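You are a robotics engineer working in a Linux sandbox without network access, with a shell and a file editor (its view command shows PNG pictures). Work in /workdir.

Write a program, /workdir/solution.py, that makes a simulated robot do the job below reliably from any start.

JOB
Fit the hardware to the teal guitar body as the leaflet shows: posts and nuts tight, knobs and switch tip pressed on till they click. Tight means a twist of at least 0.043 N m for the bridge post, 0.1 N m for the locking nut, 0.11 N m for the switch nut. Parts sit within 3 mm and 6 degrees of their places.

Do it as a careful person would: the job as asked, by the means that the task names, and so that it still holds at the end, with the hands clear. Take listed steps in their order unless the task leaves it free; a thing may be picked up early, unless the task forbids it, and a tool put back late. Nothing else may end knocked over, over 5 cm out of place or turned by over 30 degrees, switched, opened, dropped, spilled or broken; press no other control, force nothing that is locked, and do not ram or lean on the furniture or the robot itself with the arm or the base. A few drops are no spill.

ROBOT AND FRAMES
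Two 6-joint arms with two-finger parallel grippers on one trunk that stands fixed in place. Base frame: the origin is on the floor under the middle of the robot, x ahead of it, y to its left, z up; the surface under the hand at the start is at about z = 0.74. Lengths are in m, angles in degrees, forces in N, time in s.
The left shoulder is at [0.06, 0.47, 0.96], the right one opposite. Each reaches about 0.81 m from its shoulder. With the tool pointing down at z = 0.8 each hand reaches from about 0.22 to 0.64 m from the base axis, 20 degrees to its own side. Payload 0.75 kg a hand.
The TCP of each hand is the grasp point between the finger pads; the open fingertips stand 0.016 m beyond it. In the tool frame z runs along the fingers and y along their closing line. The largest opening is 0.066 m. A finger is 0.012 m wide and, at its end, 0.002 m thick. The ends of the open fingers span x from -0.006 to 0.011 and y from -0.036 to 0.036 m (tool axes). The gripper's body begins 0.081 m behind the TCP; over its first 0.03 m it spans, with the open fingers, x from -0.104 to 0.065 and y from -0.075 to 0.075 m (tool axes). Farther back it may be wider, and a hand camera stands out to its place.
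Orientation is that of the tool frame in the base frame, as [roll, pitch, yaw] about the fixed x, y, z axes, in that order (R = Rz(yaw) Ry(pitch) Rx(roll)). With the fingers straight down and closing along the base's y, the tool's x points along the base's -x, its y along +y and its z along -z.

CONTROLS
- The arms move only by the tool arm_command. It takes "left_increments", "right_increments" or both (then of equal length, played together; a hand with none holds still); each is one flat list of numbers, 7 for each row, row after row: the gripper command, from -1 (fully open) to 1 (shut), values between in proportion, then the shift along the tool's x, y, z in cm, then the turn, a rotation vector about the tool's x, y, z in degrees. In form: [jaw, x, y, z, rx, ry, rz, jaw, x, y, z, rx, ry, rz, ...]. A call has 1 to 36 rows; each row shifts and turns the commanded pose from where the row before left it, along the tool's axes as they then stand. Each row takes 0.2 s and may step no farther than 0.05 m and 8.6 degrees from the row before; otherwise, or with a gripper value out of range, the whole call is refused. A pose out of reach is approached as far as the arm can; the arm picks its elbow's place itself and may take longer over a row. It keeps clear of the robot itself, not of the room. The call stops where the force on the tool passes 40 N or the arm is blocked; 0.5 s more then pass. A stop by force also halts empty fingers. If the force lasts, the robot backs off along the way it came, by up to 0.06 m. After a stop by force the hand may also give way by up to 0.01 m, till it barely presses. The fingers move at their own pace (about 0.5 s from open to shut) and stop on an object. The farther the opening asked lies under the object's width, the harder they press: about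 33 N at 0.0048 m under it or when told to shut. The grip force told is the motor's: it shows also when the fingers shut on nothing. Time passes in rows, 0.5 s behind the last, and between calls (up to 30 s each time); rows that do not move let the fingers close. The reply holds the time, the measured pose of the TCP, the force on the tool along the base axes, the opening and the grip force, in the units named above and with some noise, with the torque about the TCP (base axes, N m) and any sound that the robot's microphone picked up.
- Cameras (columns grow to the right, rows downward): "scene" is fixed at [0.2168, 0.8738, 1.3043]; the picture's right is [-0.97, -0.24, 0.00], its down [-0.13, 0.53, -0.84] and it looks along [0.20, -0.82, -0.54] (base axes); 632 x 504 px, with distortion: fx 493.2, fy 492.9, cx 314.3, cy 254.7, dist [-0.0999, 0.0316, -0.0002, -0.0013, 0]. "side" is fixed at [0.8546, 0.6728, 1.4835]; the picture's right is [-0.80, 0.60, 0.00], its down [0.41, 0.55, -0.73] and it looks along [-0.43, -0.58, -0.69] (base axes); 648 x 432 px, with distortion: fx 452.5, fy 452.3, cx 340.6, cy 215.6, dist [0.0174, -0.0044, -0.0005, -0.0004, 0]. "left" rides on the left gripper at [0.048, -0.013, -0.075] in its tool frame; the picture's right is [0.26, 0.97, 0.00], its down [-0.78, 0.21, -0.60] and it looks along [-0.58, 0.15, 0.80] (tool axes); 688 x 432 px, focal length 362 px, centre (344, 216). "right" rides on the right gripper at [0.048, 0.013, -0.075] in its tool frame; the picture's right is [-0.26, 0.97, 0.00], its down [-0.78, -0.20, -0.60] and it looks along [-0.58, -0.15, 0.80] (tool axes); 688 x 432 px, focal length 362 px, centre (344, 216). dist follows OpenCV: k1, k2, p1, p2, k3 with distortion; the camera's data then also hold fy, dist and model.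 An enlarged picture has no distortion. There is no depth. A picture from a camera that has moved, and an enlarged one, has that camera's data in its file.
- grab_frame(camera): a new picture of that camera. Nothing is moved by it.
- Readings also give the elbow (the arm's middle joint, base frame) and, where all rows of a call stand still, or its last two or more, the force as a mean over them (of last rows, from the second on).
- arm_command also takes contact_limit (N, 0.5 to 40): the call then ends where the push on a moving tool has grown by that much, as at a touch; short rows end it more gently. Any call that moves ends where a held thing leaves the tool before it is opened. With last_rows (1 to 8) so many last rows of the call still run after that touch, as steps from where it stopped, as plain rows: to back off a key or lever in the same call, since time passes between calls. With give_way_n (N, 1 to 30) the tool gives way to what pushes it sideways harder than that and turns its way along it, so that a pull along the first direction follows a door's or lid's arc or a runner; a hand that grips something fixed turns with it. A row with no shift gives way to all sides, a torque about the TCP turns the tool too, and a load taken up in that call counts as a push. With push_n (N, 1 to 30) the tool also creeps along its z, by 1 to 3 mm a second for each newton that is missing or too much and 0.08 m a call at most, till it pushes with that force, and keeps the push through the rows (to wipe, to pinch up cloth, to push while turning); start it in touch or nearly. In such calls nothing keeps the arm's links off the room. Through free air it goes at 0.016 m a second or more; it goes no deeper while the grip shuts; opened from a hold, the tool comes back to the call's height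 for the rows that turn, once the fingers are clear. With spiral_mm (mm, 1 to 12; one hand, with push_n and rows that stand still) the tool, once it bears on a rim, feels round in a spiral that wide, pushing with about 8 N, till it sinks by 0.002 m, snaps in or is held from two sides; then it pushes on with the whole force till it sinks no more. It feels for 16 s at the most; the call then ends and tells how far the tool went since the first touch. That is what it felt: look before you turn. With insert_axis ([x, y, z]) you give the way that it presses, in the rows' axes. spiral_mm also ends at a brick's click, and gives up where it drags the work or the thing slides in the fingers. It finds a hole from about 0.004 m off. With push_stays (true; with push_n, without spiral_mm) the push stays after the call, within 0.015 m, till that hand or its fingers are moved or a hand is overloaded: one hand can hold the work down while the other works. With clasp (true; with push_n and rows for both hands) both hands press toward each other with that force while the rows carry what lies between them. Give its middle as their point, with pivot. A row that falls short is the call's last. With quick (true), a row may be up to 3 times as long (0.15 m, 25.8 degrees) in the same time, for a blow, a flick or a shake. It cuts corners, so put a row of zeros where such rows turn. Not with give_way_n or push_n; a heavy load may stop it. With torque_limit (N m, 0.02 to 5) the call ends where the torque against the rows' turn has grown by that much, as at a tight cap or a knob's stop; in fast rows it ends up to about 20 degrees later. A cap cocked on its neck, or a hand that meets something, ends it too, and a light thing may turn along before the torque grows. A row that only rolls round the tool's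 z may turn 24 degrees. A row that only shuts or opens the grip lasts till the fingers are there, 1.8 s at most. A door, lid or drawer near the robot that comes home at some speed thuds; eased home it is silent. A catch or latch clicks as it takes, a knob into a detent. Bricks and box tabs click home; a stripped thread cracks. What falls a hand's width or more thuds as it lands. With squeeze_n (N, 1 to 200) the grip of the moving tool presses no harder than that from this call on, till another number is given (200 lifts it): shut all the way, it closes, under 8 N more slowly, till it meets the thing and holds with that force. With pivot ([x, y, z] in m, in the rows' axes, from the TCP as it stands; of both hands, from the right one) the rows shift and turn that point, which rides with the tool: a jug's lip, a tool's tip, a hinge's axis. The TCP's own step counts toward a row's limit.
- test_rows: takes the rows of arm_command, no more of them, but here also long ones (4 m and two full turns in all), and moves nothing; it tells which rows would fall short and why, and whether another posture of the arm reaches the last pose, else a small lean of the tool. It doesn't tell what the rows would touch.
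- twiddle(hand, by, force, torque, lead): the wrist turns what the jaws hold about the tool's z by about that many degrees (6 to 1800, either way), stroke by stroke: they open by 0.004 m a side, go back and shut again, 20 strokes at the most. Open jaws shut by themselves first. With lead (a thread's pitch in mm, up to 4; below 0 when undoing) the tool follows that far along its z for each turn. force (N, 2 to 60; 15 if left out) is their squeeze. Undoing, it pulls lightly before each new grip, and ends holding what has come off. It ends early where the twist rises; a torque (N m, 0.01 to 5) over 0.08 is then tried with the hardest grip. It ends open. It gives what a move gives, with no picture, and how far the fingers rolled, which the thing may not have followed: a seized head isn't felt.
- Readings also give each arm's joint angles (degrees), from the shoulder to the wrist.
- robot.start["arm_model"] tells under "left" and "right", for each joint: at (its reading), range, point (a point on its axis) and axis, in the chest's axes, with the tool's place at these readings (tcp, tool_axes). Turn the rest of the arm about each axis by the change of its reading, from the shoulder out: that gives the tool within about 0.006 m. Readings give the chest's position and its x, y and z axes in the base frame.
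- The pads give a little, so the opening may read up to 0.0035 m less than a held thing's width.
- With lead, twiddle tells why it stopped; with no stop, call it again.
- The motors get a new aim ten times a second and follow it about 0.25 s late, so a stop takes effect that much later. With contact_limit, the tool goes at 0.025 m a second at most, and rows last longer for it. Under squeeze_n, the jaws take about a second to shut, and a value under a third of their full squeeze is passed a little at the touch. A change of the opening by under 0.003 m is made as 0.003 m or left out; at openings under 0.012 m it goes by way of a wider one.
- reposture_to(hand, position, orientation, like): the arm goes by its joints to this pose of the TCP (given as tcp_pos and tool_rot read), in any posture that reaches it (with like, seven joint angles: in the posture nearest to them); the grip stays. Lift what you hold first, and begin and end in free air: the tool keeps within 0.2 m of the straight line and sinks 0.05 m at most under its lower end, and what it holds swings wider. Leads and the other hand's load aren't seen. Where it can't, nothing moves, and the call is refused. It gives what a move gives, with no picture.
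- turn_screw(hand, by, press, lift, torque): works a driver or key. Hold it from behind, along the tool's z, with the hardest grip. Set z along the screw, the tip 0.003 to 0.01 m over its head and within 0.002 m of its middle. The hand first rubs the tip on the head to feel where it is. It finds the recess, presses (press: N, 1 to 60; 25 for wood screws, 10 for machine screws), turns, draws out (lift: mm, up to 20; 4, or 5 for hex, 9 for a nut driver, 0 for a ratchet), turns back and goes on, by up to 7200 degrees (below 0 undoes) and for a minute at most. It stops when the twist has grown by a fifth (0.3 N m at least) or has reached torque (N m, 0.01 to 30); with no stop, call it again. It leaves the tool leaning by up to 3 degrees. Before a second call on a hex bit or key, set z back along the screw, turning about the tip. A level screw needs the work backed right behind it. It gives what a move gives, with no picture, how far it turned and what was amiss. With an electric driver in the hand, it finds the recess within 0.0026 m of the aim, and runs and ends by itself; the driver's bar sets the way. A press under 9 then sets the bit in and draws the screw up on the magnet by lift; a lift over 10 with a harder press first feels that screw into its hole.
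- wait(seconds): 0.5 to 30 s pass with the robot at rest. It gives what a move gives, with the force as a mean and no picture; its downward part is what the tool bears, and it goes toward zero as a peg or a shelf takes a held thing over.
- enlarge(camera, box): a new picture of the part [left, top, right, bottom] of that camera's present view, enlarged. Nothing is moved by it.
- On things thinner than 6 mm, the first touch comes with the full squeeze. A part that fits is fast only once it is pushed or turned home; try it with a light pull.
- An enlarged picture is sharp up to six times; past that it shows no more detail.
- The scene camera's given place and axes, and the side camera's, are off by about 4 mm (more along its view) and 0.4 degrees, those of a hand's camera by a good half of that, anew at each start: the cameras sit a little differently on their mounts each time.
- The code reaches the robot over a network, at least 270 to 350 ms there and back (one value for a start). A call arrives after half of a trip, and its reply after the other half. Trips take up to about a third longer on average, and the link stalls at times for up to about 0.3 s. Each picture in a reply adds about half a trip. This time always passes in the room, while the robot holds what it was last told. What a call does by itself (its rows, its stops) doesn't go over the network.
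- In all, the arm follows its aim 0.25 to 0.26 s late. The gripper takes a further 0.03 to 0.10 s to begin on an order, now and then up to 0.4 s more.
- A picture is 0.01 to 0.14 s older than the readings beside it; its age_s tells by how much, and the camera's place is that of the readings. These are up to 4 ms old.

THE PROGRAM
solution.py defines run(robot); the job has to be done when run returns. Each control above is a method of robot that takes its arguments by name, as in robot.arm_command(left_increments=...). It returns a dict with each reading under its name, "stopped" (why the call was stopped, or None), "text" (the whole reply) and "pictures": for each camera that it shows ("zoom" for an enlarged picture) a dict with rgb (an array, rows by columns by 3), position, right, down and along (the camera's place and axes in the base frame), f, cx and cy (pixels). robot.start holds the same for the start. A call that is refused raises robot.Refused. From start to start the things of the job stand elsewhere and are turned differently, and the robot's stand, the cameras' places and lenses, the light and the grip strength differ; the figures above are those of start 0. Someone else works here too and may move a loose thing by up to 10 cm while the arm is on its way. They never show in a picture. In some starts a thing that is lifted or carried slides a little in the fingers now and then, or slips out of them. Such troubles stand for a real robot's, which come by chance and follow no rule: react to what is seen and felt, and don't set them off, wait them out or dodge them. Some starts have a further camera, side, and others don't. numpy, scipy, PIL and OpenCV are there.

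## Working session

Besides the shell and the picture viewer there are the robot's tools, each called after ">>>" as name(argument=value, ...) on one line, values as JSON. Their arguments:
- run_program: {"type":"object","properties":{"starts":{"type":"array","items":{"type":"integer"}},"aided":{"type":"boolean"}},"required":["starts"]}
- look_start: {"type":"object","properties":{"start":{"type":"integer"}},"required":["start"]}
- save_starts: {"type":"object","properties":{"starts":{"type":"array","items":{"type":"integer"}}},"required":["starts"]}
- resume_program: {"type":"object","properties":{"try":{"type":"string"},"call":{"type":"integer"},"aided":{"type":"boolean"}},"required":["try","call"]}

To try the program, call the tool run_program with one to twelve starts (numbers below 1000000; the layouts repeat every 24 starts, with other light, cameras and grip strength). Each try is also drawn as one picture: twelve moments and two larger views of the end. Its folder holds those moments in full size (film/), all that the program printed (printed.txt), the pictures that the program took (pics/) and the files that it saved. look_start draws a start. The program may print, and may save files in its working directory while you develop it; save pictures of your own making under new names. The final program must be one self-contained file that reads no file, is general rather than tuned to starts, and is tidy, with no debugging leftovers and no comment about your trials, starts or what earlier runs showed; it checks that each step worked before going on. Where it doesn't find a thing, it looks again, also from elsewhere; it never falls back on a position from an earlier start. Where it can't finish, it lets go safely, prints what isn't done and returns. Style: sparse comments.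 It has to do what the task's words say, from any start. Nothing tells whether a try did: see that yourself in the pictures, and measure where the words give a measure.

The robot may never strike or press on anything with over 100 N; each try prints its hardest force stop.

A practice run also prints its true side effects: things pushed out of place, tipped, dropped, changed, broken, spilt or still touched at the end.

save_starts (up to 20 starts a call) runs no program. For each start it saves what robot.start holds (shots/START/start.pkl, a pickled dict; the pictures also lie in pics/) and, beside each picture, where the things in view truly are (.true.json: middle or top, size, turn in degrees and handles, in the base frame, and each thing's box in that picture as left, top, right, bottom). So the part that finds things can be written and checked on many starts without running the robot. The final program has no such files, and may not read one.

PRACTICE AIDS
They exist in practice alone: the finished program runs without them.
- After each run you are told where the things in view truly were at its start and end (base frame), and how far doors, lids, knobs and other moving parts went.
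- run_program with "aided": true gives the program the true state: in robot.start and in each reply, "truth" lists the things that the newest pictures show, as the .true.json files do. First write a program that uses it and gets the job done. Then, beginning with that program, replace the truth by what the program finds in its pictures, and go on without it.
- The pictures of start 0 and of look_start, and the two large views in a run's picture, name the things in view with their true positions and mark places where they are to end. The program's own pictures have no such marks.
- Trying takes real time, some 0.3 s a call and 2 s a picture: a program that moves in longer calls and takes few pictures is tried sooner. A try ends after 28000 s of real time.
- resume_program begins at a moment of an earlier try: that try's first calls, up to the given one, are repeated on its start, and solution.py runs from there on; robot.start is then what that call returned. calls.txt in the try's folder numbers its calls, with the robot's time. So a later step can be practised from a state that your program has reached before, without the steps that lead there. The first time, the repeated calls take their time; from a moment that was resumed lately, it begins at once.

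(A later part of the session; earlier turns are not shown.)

```bash
cd /workdir && cat src/p3_models.py src/p4_calibrate.py src/p5_world.py
```

```text
# ---------------------------------------------------------------- shapes

PAD = np.array([3.3, 0, 16.4]) * MM


def blade(depth):
    """Corners of a finger's section at a depth from its end, in mm, for the finger on the tool's +y side."""
    return [(x, y, 16.4 - depth) for x in (-1.8 - 0.355 * depth, 8.3 + 0.19 * depth) for y in (0.09 * depth, 1.5 + 0.47 * depth)]


def both_fingers(points, opening):
    return [np.array(points) * MM * (1, side, 1) + (0, side * opening / 2, 0) for side in (-1, 1)]


def finger_hulls(opening):
    knuckle = [(x, y, z) for x, z in ((16, -28), (25, -40), (29, -46), (29, -56), (-24, -50), (0, -62)) for y in (4.5, 28)]
    return both_fingers(blade(-0.4) + blade(66), opening - 0.5 * MM) + both_fingers(knuckle, opening)


def box(x, y, z, step):
    axes = [np.linspace(a, b, 2 + int((b - a) / step)) for a, b in (x, y, z)]
    points = np.array(list(itertools.product(*axes)))
    return points[((points == points.min(0)) | (points == points.max(0))).any(1)]


FINGERTIP = np.vstack([resample(np.array(blade(d))[[0, 1, 3, 2]], 2.8)[0] for d in (0, 2, 5, 8, 12, 16, 21, 26)] + [blade(0)])
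FINGER = np.vstack([blade(d) for d in range(0, 67, 11)] + [box((-24, 29), (5, 28), (-56, -46), 14), [(25, 16, -40)]])
HAND = MM * np.vstack([box((-25, 25), (-76, 76), (-105, -79), 16), box((-104, -25), (-25, 25), (-140, -97), 16),
                       box((-22, 22), (-34, 34), (-24, 1), 15) @ about(1, rad(-37)).T + (48, 0, -75),
                       box((-30, 30), (-35, 35), (-230, -130), 30)])

POST = Turned([(0, 0), (1.8, 0), (2.7, 1.3), (2.7, 8), (7.9, 8), (7.9, 12), (2, 12), (2, 20.4), (1, 22), (0, 22)], (2, 7))
SPACER = Turned([(4.2, 0), (7, 0), (7, 7.6), (6.6, 8), (4.2, 8), (3.5, 7.3), (3.5, 0.7)])
NUT = Turned([(4.2, 0), (7.9, 0), (7.9, 8.8), (7, 10.8), (0, 12), (0, 8), (3.3, 8), (3.3, 0.8)])
KNOB = Turned([(4.2, 0), (12.4, 0), (12.4, 10.4), (11.5, 13.1), (7.6, 14), (0, 14), (0, 9), (3.3, 9), (3.3, 0.8)])
TIP = Turned([(2.9, 0), (4.5, 0), (4.5, 8.7), (4.85, 13), (3.5, 15.8), (0, 16.6), (0, 8), (2.1, 8), (2.1, 0.8)], (3,))
WASHER = Turned([(6.5, 0), (17, 0), (17, 1.5), (16.7, 1.8), (6.8, 1.8), (6.4, 1.4)])
SWITCH_NUT = Turned([(7.1, 0), (9.5, 0), (9.5, 5.7), (9.2, 6), (7.1, 6), (6.35, 5.3), (6.35, 0.7)])
TAILPIECE = Flat(oblong(0, 0, 11, 100.6, 18, 9), circle(-41, 0, 11, 3.7), circle(41, 0, 11, 3.7), oblong(0, 0, 11, 59.4, 16.2, 3),
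                 tiers=[oblong(0, 0, 15, 54.4, 11.1, 1.5)])
BRIDGE = Flat(oblong(0, 0, 9, 86.6, 13.7, 6.85), circle(-37, 0, 9, 2.6), circle(37, 0, 9, 2.6), oblong(0, 0, 9, 62.6, 8.8, 0.01),
              *[oblong(10.4 * i - 26, 2.1 - 2.1 * (i % 3), 12, 8.6, 2.8, 0.3) for i in range(6)])
PICKUP = Flat(oblong(0, 0, 25.2, 70, 38, 3), *[circle(10.2 * i - 25.5, y, 26, 2.3) for i in range(6) for y in (-9, 9)],
              tiers=[oblong(0, 0, 26, 68.4, 36.4, 2.5)])
RING = Flat(oblong(0, 0, 8, 89, 46, 3), oblong(0, 0, 8, 72, 40.2, 3.5), oblong(0, 0, 7.3, 70.7, 38.9, 3.2),
            walls=[oblong(0, 0, 0, 89, 46, 3), oblong(0, 0, 0, 70.7, 38.9, 3.2)[::-1]])
GUARD_OUTLINE = 1.008 * np.array([
    (63.6, -4.9), (63.1, 2.3), (61.9, 9.7), (60.6, 14.5), (58.9, 17.9), (56.1, 19), (52.5, 19.7), (44, 20.6), (24.4, 21.5),
    (4.3, 21.9), (-17.6, 21.9), (-31.3, 21.6), (-44, 20.9), (-53.3, 19.8), (-56.9, 18.9), (-58.9, 17.8), (-60.2, 13.4),
    (-59.7, 7.9), (-58.3, 3.7), (-56.1, -0.3), (-53.7, -3.4), (-49.1, -7.8), (-44.4, -11.1), (-36.7, -14.3), (-30.3, -16),
    (-18.6, -18.1), (-2, -20.2), (22.5, -22.6), (38.9, -24.2), (46.1, -24.3), (53.4, -23), (57.2, -21.2), (61, -17.4),
    (62.7, -13.7), (63.5, -9.4)])
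GUARD = Flat(level(GUARD_OUTLINE, 3), circle(-46, 4.3, 3, 2.5), circle(46, -4.3, 3, 2.5), walls=[level(GUARD_OUTLINE, 0)])
STAND = [Flat(oblong(0, 0, -10, 92, 48, 0.5)), *[Flat(oblong(x, 0, 0, 8, 36, 0.5)) for x in (-35, 35)]]

BUSHING = Turned([(3.25, 0), (5.75, 0), (5.75, 2.5), (5.3, 3), (4.3, 3), (3.25, 1.8)], (0,))
STUD = Turned([(0, 0), (2.9, 0), (2.9, 23.8), (2, 25), (0, 25)])
SHAFT = Turned([(0, 2.5), (3, 2.5), (3, 11.3), (2, 13), (0, 13)], (2,))
HEXAGON = Flat(circle(0, 0, 2.5, 6.25, 6))
POT = Group((SHAFT, (0, 0, 0)), (HEXAGON, (0, 0, 0)))
GUARD_PIN = Turned([(0, 0), (5, 0), (5, 8), (2, 8), (2, 13.5), (1.05, 15.2), (0, 15.2)], (4,))
SWITCH = Turned([(0, 0), (6, 0), (6, 4.4), (5, 5.5), (5, 7), (1.8, 7), (1.8, 19.8), (1, 21), (0, 21)], (5, 6))
CAVITY = Drawn(oblong(0, 0, 0, 71, 39.2, 3.1))
SOCKET = Turned([(3.5, 0), (6, 0), (6, 9.8), (5.8, 10), (4.2, 10), (3.5, 9.3)])

# The body's own frame lies on its top between the bushings, with y toward its tail.
BODY_OUTLINE = level([
    (-113, 153), (-128, 140), (-144, 116), (-150, 97), (-153, 80), (-153, 50), (-146, 21), (-134, -7), (-114, -36), (-105, -57),
    (-103, -78), (-106, -104), (-118, -146), (-121, -166), (-121, -183), (-116, -195), (-108, -204), (-101, -206), (-91, -206),
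    (-71, -194), (-54, -195), (-42, -204), (-35, -220), (-30, -243), (26, -243), (57, -253), (77, -253), (94, -248), (103, -241),
    (112, -230), (117, -217), (118, -202), (113, -176), (93, -126), (91, -115), (92, -98), (97, -77), (102, -67), (133, -21),
    (147, 11), (151, 29), (152, 60), (149, 77), (140, 98), (131, 112), (116, 125), (97, 136), (72, 144), (-8, 159), (-45, 165),
    (-72, 165), (-97, 160)], 0) + (1.2, -0.6, 0)
BODY_DEPTH = 49 * MM
BUSHINGS = [(37, 0, 0), (-37, 0, 0)]
STUDS = [(41, 44, 0), (-41, 44, 0)]
POTS = [(-74, 126, 0), (-110, 88, 0), (-118, 37, 0), (-98, -11, 0)]
GUARD_PINS = [(-70, -62, 0), (-78, -154, 0)]
CAVITIES = [(0, -46, 0), (0, -144, 0)]
SWITCHES = [(76, -209, 0)]
HOLLOWS = [*[oblong(x, y, -11, 71, 39, 3) for x, y, z in CAVITIES], oblong(0, -211, -16, 58, 72, 3)]
FIXTURES = [(shape, at) for shape, places in ((BUSHING, BUSHINGS), (STUD, STUDS), (POT, POTS), (GUARD_PIN, GUARD_PINS),
                                              (CAVITY, CAVITIES), (SWITCH, SWITCHES)) for at in places]
BODY = Group((Drawn(BODY_OUTLINE), (0, 0, 0)), *[(CAVITY, at) for at in CAVITIES], *[(BUSHING, at) for at in BUSHINGS],
             *[(HEXAGON, at) for at in POTS])

# The mat's own frame lies on its top under the washer's stand.
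MAT_OUTLINE = oblong(0, 56, 0, 290, 170, 0.1)
MAT_DEPTH = 10 * MM
SOCKETS = [(-58, 0, 0), (-116, 0, 0)]
MAT = Drawn(MAT_OUTLINE, circle(0, 0, 9.8, 17), circle(58, 0, 14, 9.3), *[circle(x, y, 10, 6) for x, y, z in SOCKETS])
MAT_SOLIDS = [*[(SOCKET, at) for at in SOCKETS], (Flat(circle(0, 0, 8, 11), tiers=[circle(0, 0, 10, 5)]), (0, 0, 0)),
              (Flat(circle(0, 0, 8, 9), tiers=[circle(0, 0, 12, 5)]), (58, 0, 0)), (Flat(circle(0, 0, 8, 2)), (116, 0, 0)),
              *[(Flat(circle(0, 0, 7, 3)), (x, y, 0)) for x in (0, 58) for y in (56, 112)]]
MAT_MARKS = [*[(SOCKET, at) for at in SOCKETS], (WASHER, (0, 0, 8)), (SWITCH_NUT, (58, 0, 8))]
CRADLE_PEG = Flat(circle(0, 0, -16, 7))
BODY_SOLIDS = [*[(shape, at) for shape, at in FIXTURES if isinstance(shape, Turned)], *[(s, at) for s in (SHAFT, HEXAGON) for at in POTS],
               *[(CRADLE_PEG, at) for at in ((0, 162, 0), (-110, 162, 0), (91, 146, 0), (-131, -22, 0), (70, -256, 0))]]


# ---------------------------------------------------------------- calibration

def fingertip_in_camera(arm, pictures):
    """Where the middle of the fingertips lies in the camera's frame, from their outline in many pictures."""
    stack = np.array([cv2.GaussianBlur(p.rgb, (0, 0), 0.7).max(2) for p in pictures])
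    high = np.percentile(stack, 80, axis=0).astype(np.float32)
    outline = Picture(np.dstack([np.clip(high, 0, 255)] * 3), pictures[0].f, pictures[0].c, arm.lens)
    level = cv2.threshold(high.astype(np.uint8), 0, 255, cv2.THRESH_OTSU)[0]
    dark = Picture(np.dstack([(high > level) * 100.] * 3), outline.f, outline.c, arm.lens)
    tip, root = blade(0), blade(30)
    edges = [both_fingers(pair, pictures[0].opening) for pair in ([tip[3], root[3]], [tip[0], root[0]], [tip[0], tip[2]])]
    shape = Drawn(*(np.vstack([edge, edge[1] + 1e-6]) / MM for pair in edges for edge in pair))
    ways = freedom(*[('shift', way, 0.004) for way in np.eye(3)], *[('turn', way, 0.3) for way in np.eye(3)])
    pose = fit([dark], shape, Pose(), ways, (4, 3, 2, 1.5, 1, 0.6), pivot=PAD)[0]
    pose, match, _ = fit([outline], shape, pose, ways, (0.5, 0.3, 0.2), pivot=PAD)
    return arm.lens.inv @ (pose @ PAD), match


def keypoints(picture):
    mask = cv2.erode(picture.free(), np.ones((15, 15), np.uint8))
    sift = cv2.SIFT_create(1000, contrastThreshold=0.015, enable_precise_upscale=True)
    keys, looks = sift.detectAndCompute(cv2.cvtColor(picture.rgb, cv2.COLOR_RGB2GRAY), mask)
    if len(keys) < 20:
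        return None
    uv = np.array([k.pt for k in keys])
    return picture.on_level(uv, 0.77), uv, np.sqrt(looks / looks.sum(1, keepdims=True))


def feature_sightings(pictures):
    """Pairs of pictures with the pixels that show the same feature."""
    found = {i: f for i, f in enumerate(map(keypoints, pictures)) if f}
    for i, j in itertools.combinations(found, 2):
        (at, uv, looks), (at2, uv2, looks2) = found[i], found[j]
        alike = looks @ looks2.T * (cdist(at, at2) < 0.1)
        best, gaps = alike.argmax(1), np.sqrt(np.maximum(1 - np.partition(alike, -2, 1)[:, -2:], 0))
        a = np.flatnonzero((gaps[:, 1] < 0.75 * gaps[:, 0]) & (gaps[:, 1] < 0.33) & (alike.argmax(0)[best] == np.arange(len(best))))
        if len(a) >= 12:
            f, c = pictures[i].f, pictures[i].c
            sound = cv2.findEssentialMat((uv[a] - c) / f, (uv2[best[a]] - c) / f, np.eye(3), cv2.RANSAC, 0.999, 0.8 / f)[1]
            if sound is not None and sound.sum() >= 10:
                yield from (((i, j), (uv[k], uv2[best[k]])) for k in a[sound.ravel() > 0][:40])


LEEWAY = np.r_[rad([0.5, 0.7, 0.7, 2.5, 2.5, 2.5]), [3 * MM] * 3, rad([0.3] * 3)]


def settings(arms):
    return np.concatenate([np.r_[arm.offset, arm.mount] / LEEWAY for arm in arms])


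def eyes(arms, pictures, x):
    """Gives the arms the settings x; returns the cameras' poses for these pictures."""
    poses = Pose(np.zeros((len(pictures), 3)), np.zeros((len(pictures), 3, 3)))
    for arm, values in zip(arms, x.reshape(-1, 12) * LEEWAY):
        arm.offset, arm.mount = values[:6], values[6:]
        own = np.array([p.arm is arm for p in pictures])
        found = arm.tool(np.array([p.q for p in pictures])[own]) @ arm.eye()
        poses.p[own], poses.R[own] = found.p, found.R
    return poses


def calibrate_roughly(arms, pictures):
    """Fits joint offsets and camera mounts so that the rays to each feature meet; returns how well they are known."""
    tips = [fingertip_in_camera(arm, [p for p in pictures if p.arm is arm]) for arm in arms]
    source, uv = (np.array(a).swapaxes(0, 1) for a in zip(*feature_sightings(pictures)))
    rays = unit(np.dstack([(uv - pictures[0].c) / pictures[0].f, np.ones(source.shape)]))

    def misses(x):
        poses = eyes(arms, pictures, x)
        (a, b), (d, e) = poses.p[source], apply(poses.R[source], rays)
        gap = np.sum(np.cross(unit(b - a), d) * e, 1) / norm(np.cross(unit(b - a), d), axis=1)
        fingers = [(arm.eye().inv @ PAD - tip) / (0.15 * MM) * (match > 0.5) for arm, (tip, match) in zip(arms, tips)]
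        return gap * pictures[0].f, np.r_[x, np.ravel(fingers)]

    def residual(x):
        gap, prior = misses(x)
        return np.r_[gap * trust / 3, prior]

    x = settings(arms)
    for leeway in (30, 15, 8, 4, 2, 1.5, 1, 1):
        trust = 1 / (1 + (misses(x)[0] / leeway) ** 2) ** 0.75
        r = residual(x)
        J = np.array([residual(x + 1e-3 * way) - r for way in np.eye(len(x))]).T / 1e-3
        x = x - np.linalg.lstsq(J, r, rcond=None)[0]
    eyes(arms, pictures, x)
    for picture in pictures:
        picture.arm.place_picture(picture)
    return x, J.T @ J


def calibrate_on(arms, pictures, things, height, prior, slacks):
    """Refines the calibration together with the level poses of known things, by their edges; returns those poses.

    The things keep their heights relative to the first, which stands at about height."""
    x0, knowledge = prior
    x, poses, n = settings(arms), [pose for shape, pose in things], len(x0)
    for slack in slacks:
        moved = [eyes(arms, pictures, x + 1e-4 * way) for way in np.eye(n)]
        here = eyes(arms, pictures, x)
        sway = np.stack([np.c_[m.p - here.p, rotvec(m.R @ flip(here.R))] for m in moved], -1) / 1e-4
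        blocks = []
        for picture, J in zip(pictures, sway):
            picture.arm.place_picture(picture)
            for k, ((shape, _), pose) in enumerate(zip(things, poses)):
                fine = slack * picture.grain(picture.pose.p + picture.pose.axis * 0.25) ** 0.5 / MM ** 0.5
                found = probe(picture, shape, pose, fine * MM, 1.5 * MM, 0.4)
                if found:
                    X, slope, d, match, _ = found
                    A = np.zeros((len(d), n + 1 + 3 * len(things)))
                    A[:, :n], A[:, n] = -np.c_[slope, np.cross(X - picture.pose.p, slope)] @ J, slope[:, 2] * 0.01
                    A[:, n + 1 + 3 * k:n + 4 + 3 * k] = np.c_[slope[:, :2] * 0.01, np.cross(X - pose.p, slope)[:, 2] * 0.05]
                    blocks.append((A / (fine * MM), d / (fine * MM), match / (4 + len(d) / 10)))
        A, d, match = map(np.concatenate, zip(*blocks))
        H, dx = np.eye(A.shape[1]), np.zeros(A.shape[1])
        H[:n, :n], H[n, n] = knowledge, 400
        for _ in range(5):
            w = match / (1 + ((d - A @ dx) / 0.6) ** 2)
            dx = np.linalg.solve(A.T * w @ A + H, A.T @ (w * d) - H[:, :n + 1] @ np.r_[x - x0, (poses[0].p[2] - height) / 0.01])
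        x = x + dx[:n]
        poses = [pose.turned(about(2, 0.05 * yaw), pose.p) + 0.01 * np.array([u, v, dx[n]])
                 for pose, (u, v, yaw) in zip(poses, dx[n + 1:].reshape(-1, 3))]
    eyes(arms, pictures, x)
    for picture in pictures:
        picture.arm.place_picture(picture)
    return poses


def sighting(picture, shape, at, pose):
    """The ray to a fixture that stands at a known place of a thing, with the point of the thing that it meets."""
    place = pose @ Pose(np.array(at) * MM)
    found, match, shown = fit([picture], shape, slide(picture, shape, place, 0.012)[1], level_freedom(0.005, 0.002))
    if match > 0.5 and shown > 0.6:
        middle = outline_in(picture, shape, found, MM)[0].mean(0)
        return unit(picture.pose.inv @ middle), found.inv @ middle + np.array(at) * MM


def calibrate_finely(arms, pictures, sightings, poses, prior):
    """Refines the calibration and the level poses of things from sightings of (thing, ray, point); returns poses and miss."""
    x0, knowledge = prior
    things, rays, points = map(np.array, zip(*sightings))
    root = np.linalg.cholesky(0.04 * knowledge + np.eye(24)).T

    def placed(x):
        return [pose.turned(about(2, 0.03 * y[3]), pose.p) + y[:3] * (0.01, 0.01, 0.001) for pose, y in zip(poses, x[24:].reshape(-1, 4))]

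    def misses(x):
        X = np.array([pose @ points for pose in placed(x)])[things, np.arange(len(things))]
        return np.cross(eyes(arms, pictures, x[:24]).inv @ X, rays) / (0.3 * MM)

    def residual(x):
        return np.r_[(misses(x) * trust).ravel(), root @ (x[:24] - x0), x[24:]]

    x = np.r_[settings(arms), np.zeros(4 * len(poses))]
    for leeway in (20, 8, 4, 2, 2):
        trust = 1 / (1 + (norm(misses(x), axis=1, keepdims=True) / leeway) ** 2) ** 0.75
        r = residual(x)
        J = np.array([residual(x + 1e-3 * way) - r for way in np.eye(len(x))]).T / 1e-3
        x = x - np.linalg.lstsq(J, r, rcond=None)[0]
    return placed(x), np.median(norm(misses(x), axis=1)) * 0.3 * MM


# ---------------------------------------------------------------- plan views

class Chart:
    """A grid on a level over the bench; rows run along x and columns along y."""

    def __init__(self, z, cell, low=(0.1, -0.9), high=(0.9, 0.752)):
        self.z, self.cell, self.low = z, cell, np.array(low)
        self.shape = tuple(np.round((np.array(high) - low) / cell).astype(int))

    def point(self, index):
        xy = self.low + np.asarray(index) * self.cell
        return np.concatenate([xy, np.full_like(xy[..., :1], self.z)], -1)

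    def index(self, X):
        cells = np.round((np.asarray(X)[..., :2] - self.low) / self.cell).astype(int)
        return np.clip(cells[..., 0], 0, self.shape[0] - 1), np.clip(cells[..., 1], 0, self.shape[1] - 1)

    def inside(self, curve, margin=0.):
        corners = [np.stack(self.index(curve)[::-1], 1).astype(np.int32)]
        mask = cv2.fillPoly(np.zeros(self.shape, np.uint8), corners, 1)
        return cv2.polylines(mask, corners, True, int(margin >= 0), 1 + int(2 * abs(margin) / self.cell)) > 0

    def warp(self, picture, image):
        K = np.array([[picture.f, 0, picture.c[0]], [0, picture.f, picture.c[1]], [0, 0, 1]])
        frame = np.c_[(0, self.cell, 0), (self.cell, 0, 0), self.point((0, 0)) - picture.pose.p]
        return cv2.warpPerspective(image, K @ picture.pose.R.T @ frame, self.shape[::-1], flags=cv2.INTER_LINEAR | cv2.WARP_INVERSE_MAP)

    def steepness(self, picture):
        """For each cell the cosine of the angle that the picture sees it under, or 0."""
        x, y = (self.low[k] + np.arange(self.shape[k], dtype=np.float32) * self.cell - picture.pose.p[k] for k in (0, 1))
        x, y, z = x[:, None], y[None], self.z - picture.pose.p[2]
        ahead = x * picture.pose.axis[0] + y * picture.pose.axis[1] + z * picture.pose.axis[2] > 0
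        return np.float32(max(-z, 0) / np.sqrt(x * x + y * y + z * z) * ahead * (self.warp(picture, picture.free() * 255) > 250))

    def gather(self, pictures):
        """Sums up the edges that the pictures show on this level."""
        total, weights = np.zeros((*self.shape, 3), np.float32), np.full(self.shape, 0.01, np.float32)
        for picture in pictures:
            weight = cv2.erode(self.steepness(picture), np.ones((5, 5))) ** 6
            if weight.max() > 0.01:
                small = picture.shrunk(self.cell / 1.5 / MM)
                tensor = gradients(cv2.GaussianBlur(self.warp(small, small.rgb), (0, 0), 0.5))
                total += tensor * (weight / (tensor[..., 0] + tensor[..., 2] + 30))[..., None]
                weights += weight
        self.tensor = total / weights[..., None]
        return self

    def seek(self, shape, z, count, turns=1):
        """The best level poses for a shape with that many equal turns, from the gathered edges."""
        points, tangents = shape.edges(UP, 2.5 * self.cell)
        reach = int(norm(points, axis=1).max() / self.cell) + 2
        maps = [edge_strength(self.tensor, np.cos(a), np.sin(a)) for a in np.arange(12) * np.pi / 12]
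        clutter = cv2.blur(np.mean(maps, 0).astype(np.float32), (9, 9))
        maps = [np.pad(np.float32(m - clutter), reach) for m in maps]
        best, yaws = np.zeros((2, *self.shape), np.float32)
        for yaw in np.arange(0, 2 * np.pi / turns, 1.6 / reach):
            total, R = np.zeros(self.shape, np.float32), about(2, yaw)
            kinds = np.round(-bearing(tangents @ R.T) / 15).astype(int) % 12
            for k, (i, j, _) in zip(kinds, np.round(points @ R.T / self.cell).astype(int) + reach):
                total += maps[k][i:i + self.shape[0], j:j + self.shape[1]]
            yaws[total > best] = yaw
            best = np.maximum(best, total)
        return [Pose((*self.point(at)[:2], z), about(2, yaws[at])) for at in peaks(best, reach // 3)[:count]]


def peaks(score, radius, least=0.):
    found = np.argwhere((score >= cv2.dilate(score, disc(radius))) & (score > least))
    return sorted(map(tuple, found), key=lambda at: -score[at])


def disc(radius):
    return cv2.getStructuringElement(cv2.MORPH_ELLIPSE, (2 * int(radius) + 1,) * 2)


def best_views(pictures, X, count):
    shown = [p for p in pictures if p.sees(X)]
    return sorted(shown, key=lambda p: norm(p.pose.p - X) + norm((p.pose.p - X)[:2]))[:count]


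# ---------------------------------------------------------------- the room

def tint(rgb):
    """Two hue coordinates and the brightness, all logarithmic."""
    logs = np.log(cv2.blur(rgb, (3, 3)) + np.float32(8))
    return cv2.transform(logs, np.array([[1, -1, 0], [0, 1, -1], [0.33, 0.33, 0.33]]))


def bare_masks(pictures, body, mat):
    """For each picture of one camera, the pixels that show the body, the mat or the main colour of a stretch of bench."""
    chart, table = Chart(0, 4 * MM), body.p[2] - BODY_DEPTH
    x, y, _ = np.moveaxis(chart.point(np.dstack(np.indices(chart.shape))) - body.p, 2, 0)
    outline = body @ (BODY_OUTLINE * MM)
    on_body, on_mat = chart.inside(outline), chart.inside(mat @ (MAT_OUTLINE * MM), 0.008)
    stretches = [(chart.inside(outline, 0.06) & ~chart.inside(outline, 0.03), x < 1, 0.12),
                 ((abs(x) < 0.15) & (abs(y - 0.5) < 0.08), y > 0.37, 0.07), ((abs(x) < 0.2) & (y < -0.78), y < -0.65, 0.15)]
    pixels = np.dstack(np.indices(pictures[0].rgb.shape[:2])[::-1, ::2, ::2])
    views = [(tint(p.rgb)[::2, ::2], p.free()[::2, ::2] > 0, chart.index(p.on_level(pixels, table))) for p in pictures]
    usual = [np.median(np.vstack([c[free & sample[at]] for c, free, at in views] + [[(9, 9, 9)]]), 0) for sample, _, _ in stretches]
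    for picture, (colour, free, at) in zip(pictures, views):
        bare = on_body[chart.index(picture.on_level(pixels, body.p[2]))] | on_mat[at]
        for (_, stretch, leeway), c in zip(stretches, usual):
            bare |= stretch[at] & (norm((colour - c)[..., :2], axis=2) < leeway) & (abs(colour[..., 2] - c[2] + 0.25) < 0.65)
        mask = cv2.morphologyEx(cv2.morphologyEx(np.uint8(free & bare) * 255, cv2.MORPH_OPEN, disc(2)), cv2.MORPH_CLOSE, disc(2))
        yield cv2.resize(mask, picture.rgb.shape[1::-1])


def carve(pictures, body, mat):
    """Heights of whatever stands about: a place is clear from where the bench can be seen through it."""
    table = body.p[2] - BODY_DEPTH
    groups = [[p for p in pictures if p.arm is arm] for arm in dict.fromkeys(p.arm for p in pictures)]
    masks = [pair for group in groups for pair in zip(group, bare_masks(group, body, mat))]
    chart = Chart(0, 4 * MM)
    heights = np.full(chart.shape, 1.1, np.float32)
    for chart.z in table + np.array([220, 190, 160, 135, 115, 100, 85, 70, 55, 40, 28, 16, 0]) * MM:
        votes = sum((chart.warp(p, mask) > 200) * (chart.steepness(p) > 0.35) for p, mask in masks)
        heights[votes >= 2] = chart.z
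    bare = cv2.morphologyEx(np.uint8(heights < table + MM), cv2.MORPH_OPEN, disc(4))
    rows = bare.argmax(0)[bare.any(0)]
    front = int(np.percentile(rows, 30))
    heights[:front + 3] = table
    return cv2.morphologyEx(heights, cv2.MORPH_OPEN, disc(2)), chart.point((front, 0))[0]


class World:
    """What stands on the bench, as maps of heights: floor holds what things can lie on, ground all that stays put."""

    def __init__(self, bot, body, mat, pictures):
        self.bot, self.parts, self.stand, self.chart = bot, [], None, Chart(0, MM)
        self.hull, self.front = carve(pictures, body, mat)
        self.build(body, mat)

    def support(self, X):
        return max(float(self.floor[self.chart.index(X)]), self.table)

    def clear_away(self, shape, pose):
        """Takes a thing that is known by its shape out of the unknown obstacles."""
        self.hull[Chart(0, 4 * MM).inside(footprint(shape, pose), 0.014)] = 0

    def stamp(self, heights, points):
        np.maximum.at(heights, self.chart.index(points), np.float32(points[:, 2]))

    def build(self, body, mat):
        self.body, self.mat, self.table = body, mat, body.p[2] - BODY_DEPTH
        chart, outline = self.chart, body @ (BODY_OUTLINE * MM)
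        self.floor = np.full(chart.shape, self.table, np.float32)
        self.floor[:chart.index((self.front + 0.01, 0))[0]] -= 0.1
        self.floor[:, chart.index(mat @ (0, 0.145, 0))[1]:] -= 2 * MM
        self.floor[chart.inside(outline, 0.014)] = self.table + 7 * MM
        self.floor[chart.inside(mat @ (MAT_OUTLINE * MM))] = mat.p[2]
        self.floor[chart.inside(outline)] = body.p[2]
        for hollow in HOLLOWS:
            self.floor[chart.inside(body @ (hollow * MM))] = body.p[2] + hollow[0, 2] * MM
        clutter = cv2.resize(self.hull, chart.shape[::-1], interpolation=cv2.INTER_NEAREST)
        clutter[chart.inside(outline, 0.015) | chart.inside(mat @ (MAT_OUTLINE * MM))] = 0
        self.ground = np.maximum(np.maximum(clutter, self.floor), np.float32(self.table))
        for pose, things in ((body, BODY_SOLIDS), (mat, MAT_SOLIDS)):
            for shape, at in things:
                self.stamp(self.ground, pose @ (shape.cloud + np.array(at) * MM))
        for shape in STAND if self.stand else ():
            self.stamp(self.ground, self.stand @ shape.cloud)
        self.ground[:chart.index((0.19, 0))[0]] = self.table + 0.03
        for arm in self.bot.arms:
            self.ground[chart.inside(circle(*arm.shoulder, 0.11))] = arm.shoulder[2] + 0.04

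    def obstacles(self, without=None):
        heights = self.ground.copy()
        for part in self.parts:
            if part is not without and part.pose is not None:
                self.stamp(heights, part.pose @ part.kind.shape.cloud)
        return Obstacles(self.chart, heights)


def footprint(shape, pose):
    return cv2.convexHull(np.float32(pose @ shape.corners)[:, :2].copy())[:, 0]


class Obstacles:
    def __init__(self, chart, heights):
        self.chart = chart
        self.close, self.near = cv2.dilate(heights, disc(1)), cv2.dilate(heights, disc(3))
        self.wide = cv2.dilate(heights, np.ones((15, 15), np.uint8))
        self.far = cv2.dilate(heights, np.ones((45, 45), np.uint8))

    def gap(self, heights, poses, points):
        """For each pose, the least height of these points over a map."""
        X = np.float32(points) @ np.float32(flip(poses.R)) + np.float32(poses.p)[:, None]
        return (X[..., 2] - heights[self.chart.index(X)]).min(1)

    def hand_gap(self, poses, opening, load=()):
        """The least height of the whole hand and its load over things, with a wide berth."""
        points = np.vstack([HAND, *both_fingers(FINGER, opening), *load])
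        return self.gap(self.far, poses, points)

    def hides(self, X, eye):
        along = X[..., None, :] + unit(eye - X)[..., None, :] * np.array([0.022, 0.035, 0.05, 0.07, 0.1])[:, None]
        return (along[..., 2] < self.near[self.chart.index(along)]).any(-1)
```

```bash
cd /workdir && cat src/p6_motion.py
```

```text
# ---------------------------------------------------------------- getting about

PARK = rad([5, -10, 95, 0, 85, 0])


def lifted(arm, q, height):
    return q - np.eye(6)[1] * height / norm((arm.tool(q).p - arm.shoulder)[:2])


def drawn_in(q):
    return np.r_[q[0], PARK[1:5], q[5]]


def travel(arm, goal, obstacles, opening=None):
    """Goes to joint angles by the lowest way that keeps a wide berth, setting the jaws meanwhile."""
    for other in arm.bot.arms:
        if other is not arm and abs(other.q - PARK).max() > 0.1 and goal is not PARK:
            travel(other, PARK, obstacles)
    gaps = lambda qs: obstacles.hand_gap(arm.tool(qs), max(arm.opening, opening or 0), arm.load())
    first, last = gaps(np.array([arm.q, goal]))
    ways = [[lifted(arm, q, np.clip(h - gap, 0, 0.25)) for q, gap in ((arm.q, first), (goal, last))] for h in (0.03, 0.05, 0.08, 0.12, 0.16)]
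    ways += [[a, drawn_in(a), drawn_in(b), b] for a, b in ([arm.q, goal], ways[1], ways[3])]
    best, best_gap = ways[-1], -1
    for way in [[]] + ways:
        points = [arm.q, *way, goal]
        qs = np.vstack([np.linspace(a, b, 2 + int(deg(abs(b - a).max()) / 2)) for a, b in zip(points, points[1:])])
        X = arm.tool(qs).p
        needed = np.minimum(0.025, np.minimum(first + 0.3 * norm(X - X[0], axis=1), last + 0.3 * norm(X - X[-1], axis=1)))
        gap = (gaps(qs) - needed + 2 * MM).min() - (arm.room(np.array(points)[1:]).min() < -8)
        if gap > best_gap:
            best, best_gap = way, gap
        if gap > 0:
            break
    arm.bias = 0 * arm.bias
    stops = [q for q, before in zip([*best, goal], [arm.q, *best]) if q is goal or abs(q - before).max() > 0.01]
    reply = arm.move([opening] * bool(opening) + [q for q in stops for _ in range(2)])
    require(not reply['stopped'] and abs(arm.q - goal).max() < rad(5), 'the arm was stopped on its way')


def line(arm, pose, gain=0.6, step=8 * MM):
    here = arm.tool()
    swing = rotvec(pose.R @ here.R.T)
    t = np.linspace(0, 1, 3 + int(max(norm(pose.p - here.p) / step, deg(norm(swing)) / 6)))[1:, None]
    qs = arm.solve(Pose(here.p + (pose.p - here.p) * t, turn(swing * t) @ here.R))
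    require(not arm.move(np.clip(qs, arm.LOW - rad(4), arm.HIGH - rad(1)), gain)['stopped'], 'the arm was stopped')


def in_view(arm, tools, X, margin):
    """Whether the hand camera shows the points X with a margin of so many pixels, from each of the tool's poses."""
    frame = Picture(np.zeros((432, 688, 3), np.uint8), 362, (344, 216), Pose())
    frame.fingers = arm.masks()
    cameras = (tools @ arm.eye()).inv
    room = cv2.distanceTransform(frame.free(), cv2.DIST_L2, 3)
    local = X @ flip(cameras.R) + cameras.p[:, None]
    u, v = np.moveaxis(np.clip(frame.project(local), 0, (687, 431)).astype(int), 2, 0)
    return room[v, u] * local[..., 2] / 362 > margin


def viewpoints(arm, targets, distances, obstacles, rng):
    """Joint angles from which the hand camera looks at one of the targets, drawn at random."""
    n = 2500
    R = hand_axes(rng.uniform(-180, 180, n), rng.uniform(-35, 45, n), rng.uniform(-25, 25, n))
    spot = arm.eye() @ (unit(rng.uniform((-0.2, -0.4, 1), (0.2, 0, 1), (n, 3))) * rng.uniform(*distances, (n, 1)))
    poses = Pose(targets[rng.integers(len(targets), size=n)] - apply(R, spot), R)
    qs = arm.solve(poses)
    qs = qs[(arm.room(qs) > 8) & (abs(qs[:, 3]) < rad(75)) & (qs[:, 4] > rad(25))][:500]
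    return qs[obstacles.hand_gap(arm.tool(qs), arm.opening) > 0.02]


def visit(arm, targets, half, views, distances, obstacles, most=99, stops=99):
    """Shows each target to the hand camera from several sides; at each stop yields those to be looked at."""
    targets = np.array(targets)
    qs = viewpoints(arm, targets, distances, obstacles, np.random.default_rng(arm.bot.calls))
    eye = (arm.tool(qs) @ arm.eye()).p[:, None]
    rays, far = unit(eye - targets), norm(eye - targets, axis=2)
    worth = in_view(arm, arm.tool(qs), targets, 0.7 * np.array(half)) & ~obstacles.hides(targets, eye)
    worth = worth * np.clip(5 * (rays[..., 2] - 0.6), 0, 1) * np.clip(8 - 5 * far / distances[1], 0, 1)
    count, plan = np.zeros(len(targets)), []
    while len(qs) and len(plan) < stops:
        gain = worth * (count < views) * (worth > 0.4)
        variety = np.min([np.minimum(deg(abs(qs - qs[i])[:, 3:].max(1)) / 90, 1) for i, _ in plan] + [np.ones(len(qs))], 0)
        i = (np.sort(gain)[:, -most:].sum(1) * (0.3 + variety)).argmax()
        chosen = [k for k in np.argsort(count - gain[i]) if gain[i, k]][:most]
        if not chosen:
            break
        plan.append((i, chosen))
        count[chosen] += 1
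        worth[:, chosen] *= np.minimum(angle_between(rays[:, chosen], rays[i, chosen]) / 40, 1)
    while plan:
        i, chosen = plan.pop(np.argmin([abs(qs[i] - arm.q).max() for i, _ in plan]))
        travel(arm, qs[i], obstacles)
        yield chosen


def close_ups(world, targets, half):
    """Enlarged pictures of each target from three sides, taken by the nearer arm."""
    pictures = [[] for _ in targets]
    for arm in world.bot.arms:
        own = [k for k, X in enumerate(targets) if world.bot.nearer(X) is arm]
        for chosen in visit(arm, [targets[k] for k in own], half, 3, (0.16, 0.24), world.obstacles()) if own else ():
            for k in chosen:
                pictures[own[k]].append(arm.look(targets[own[k]], half))
    return pictures


def sweep(arm):
    """Wide pictures of the bench on the arm's side, with the wrist turned many ways."""
    pictures = []
    for i, y in enumerate(np.arange(0.02, 0.7 if arm.side == 'right' else 0.6, 0.16)):
        for x in (0.29, 0.41, 0.53, 0.67)[::(-1) ** i]:
            target, n = np.array([x, -arm.sign * y, 0.75]), len(pictures)
            twist, roll = ((-45, 12), (0, -15), (45, 0), (20, 18), (-20, -10))[n % 5]
            R = hand_axes(bearing(target - arm.shoulder), np.arange(-20, 50, 5), roll) @ about(2, rad(twist))
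            poses = Pose(target - R @ (arm.eye() @ (unit([0, -0.3, 1]) * (0.26 + 0.04 * ((n + 1) % 3)))), R)
            qs = arm.solve(poses)
            for q in qs[(arm.room(qs) > 11) & (poses.p[:, 2] > 0.88)][:1]:
                arm.move([q], rest=2)
                pictures.append(arm.look())
    arm.move([PARK])
    return pictures
```

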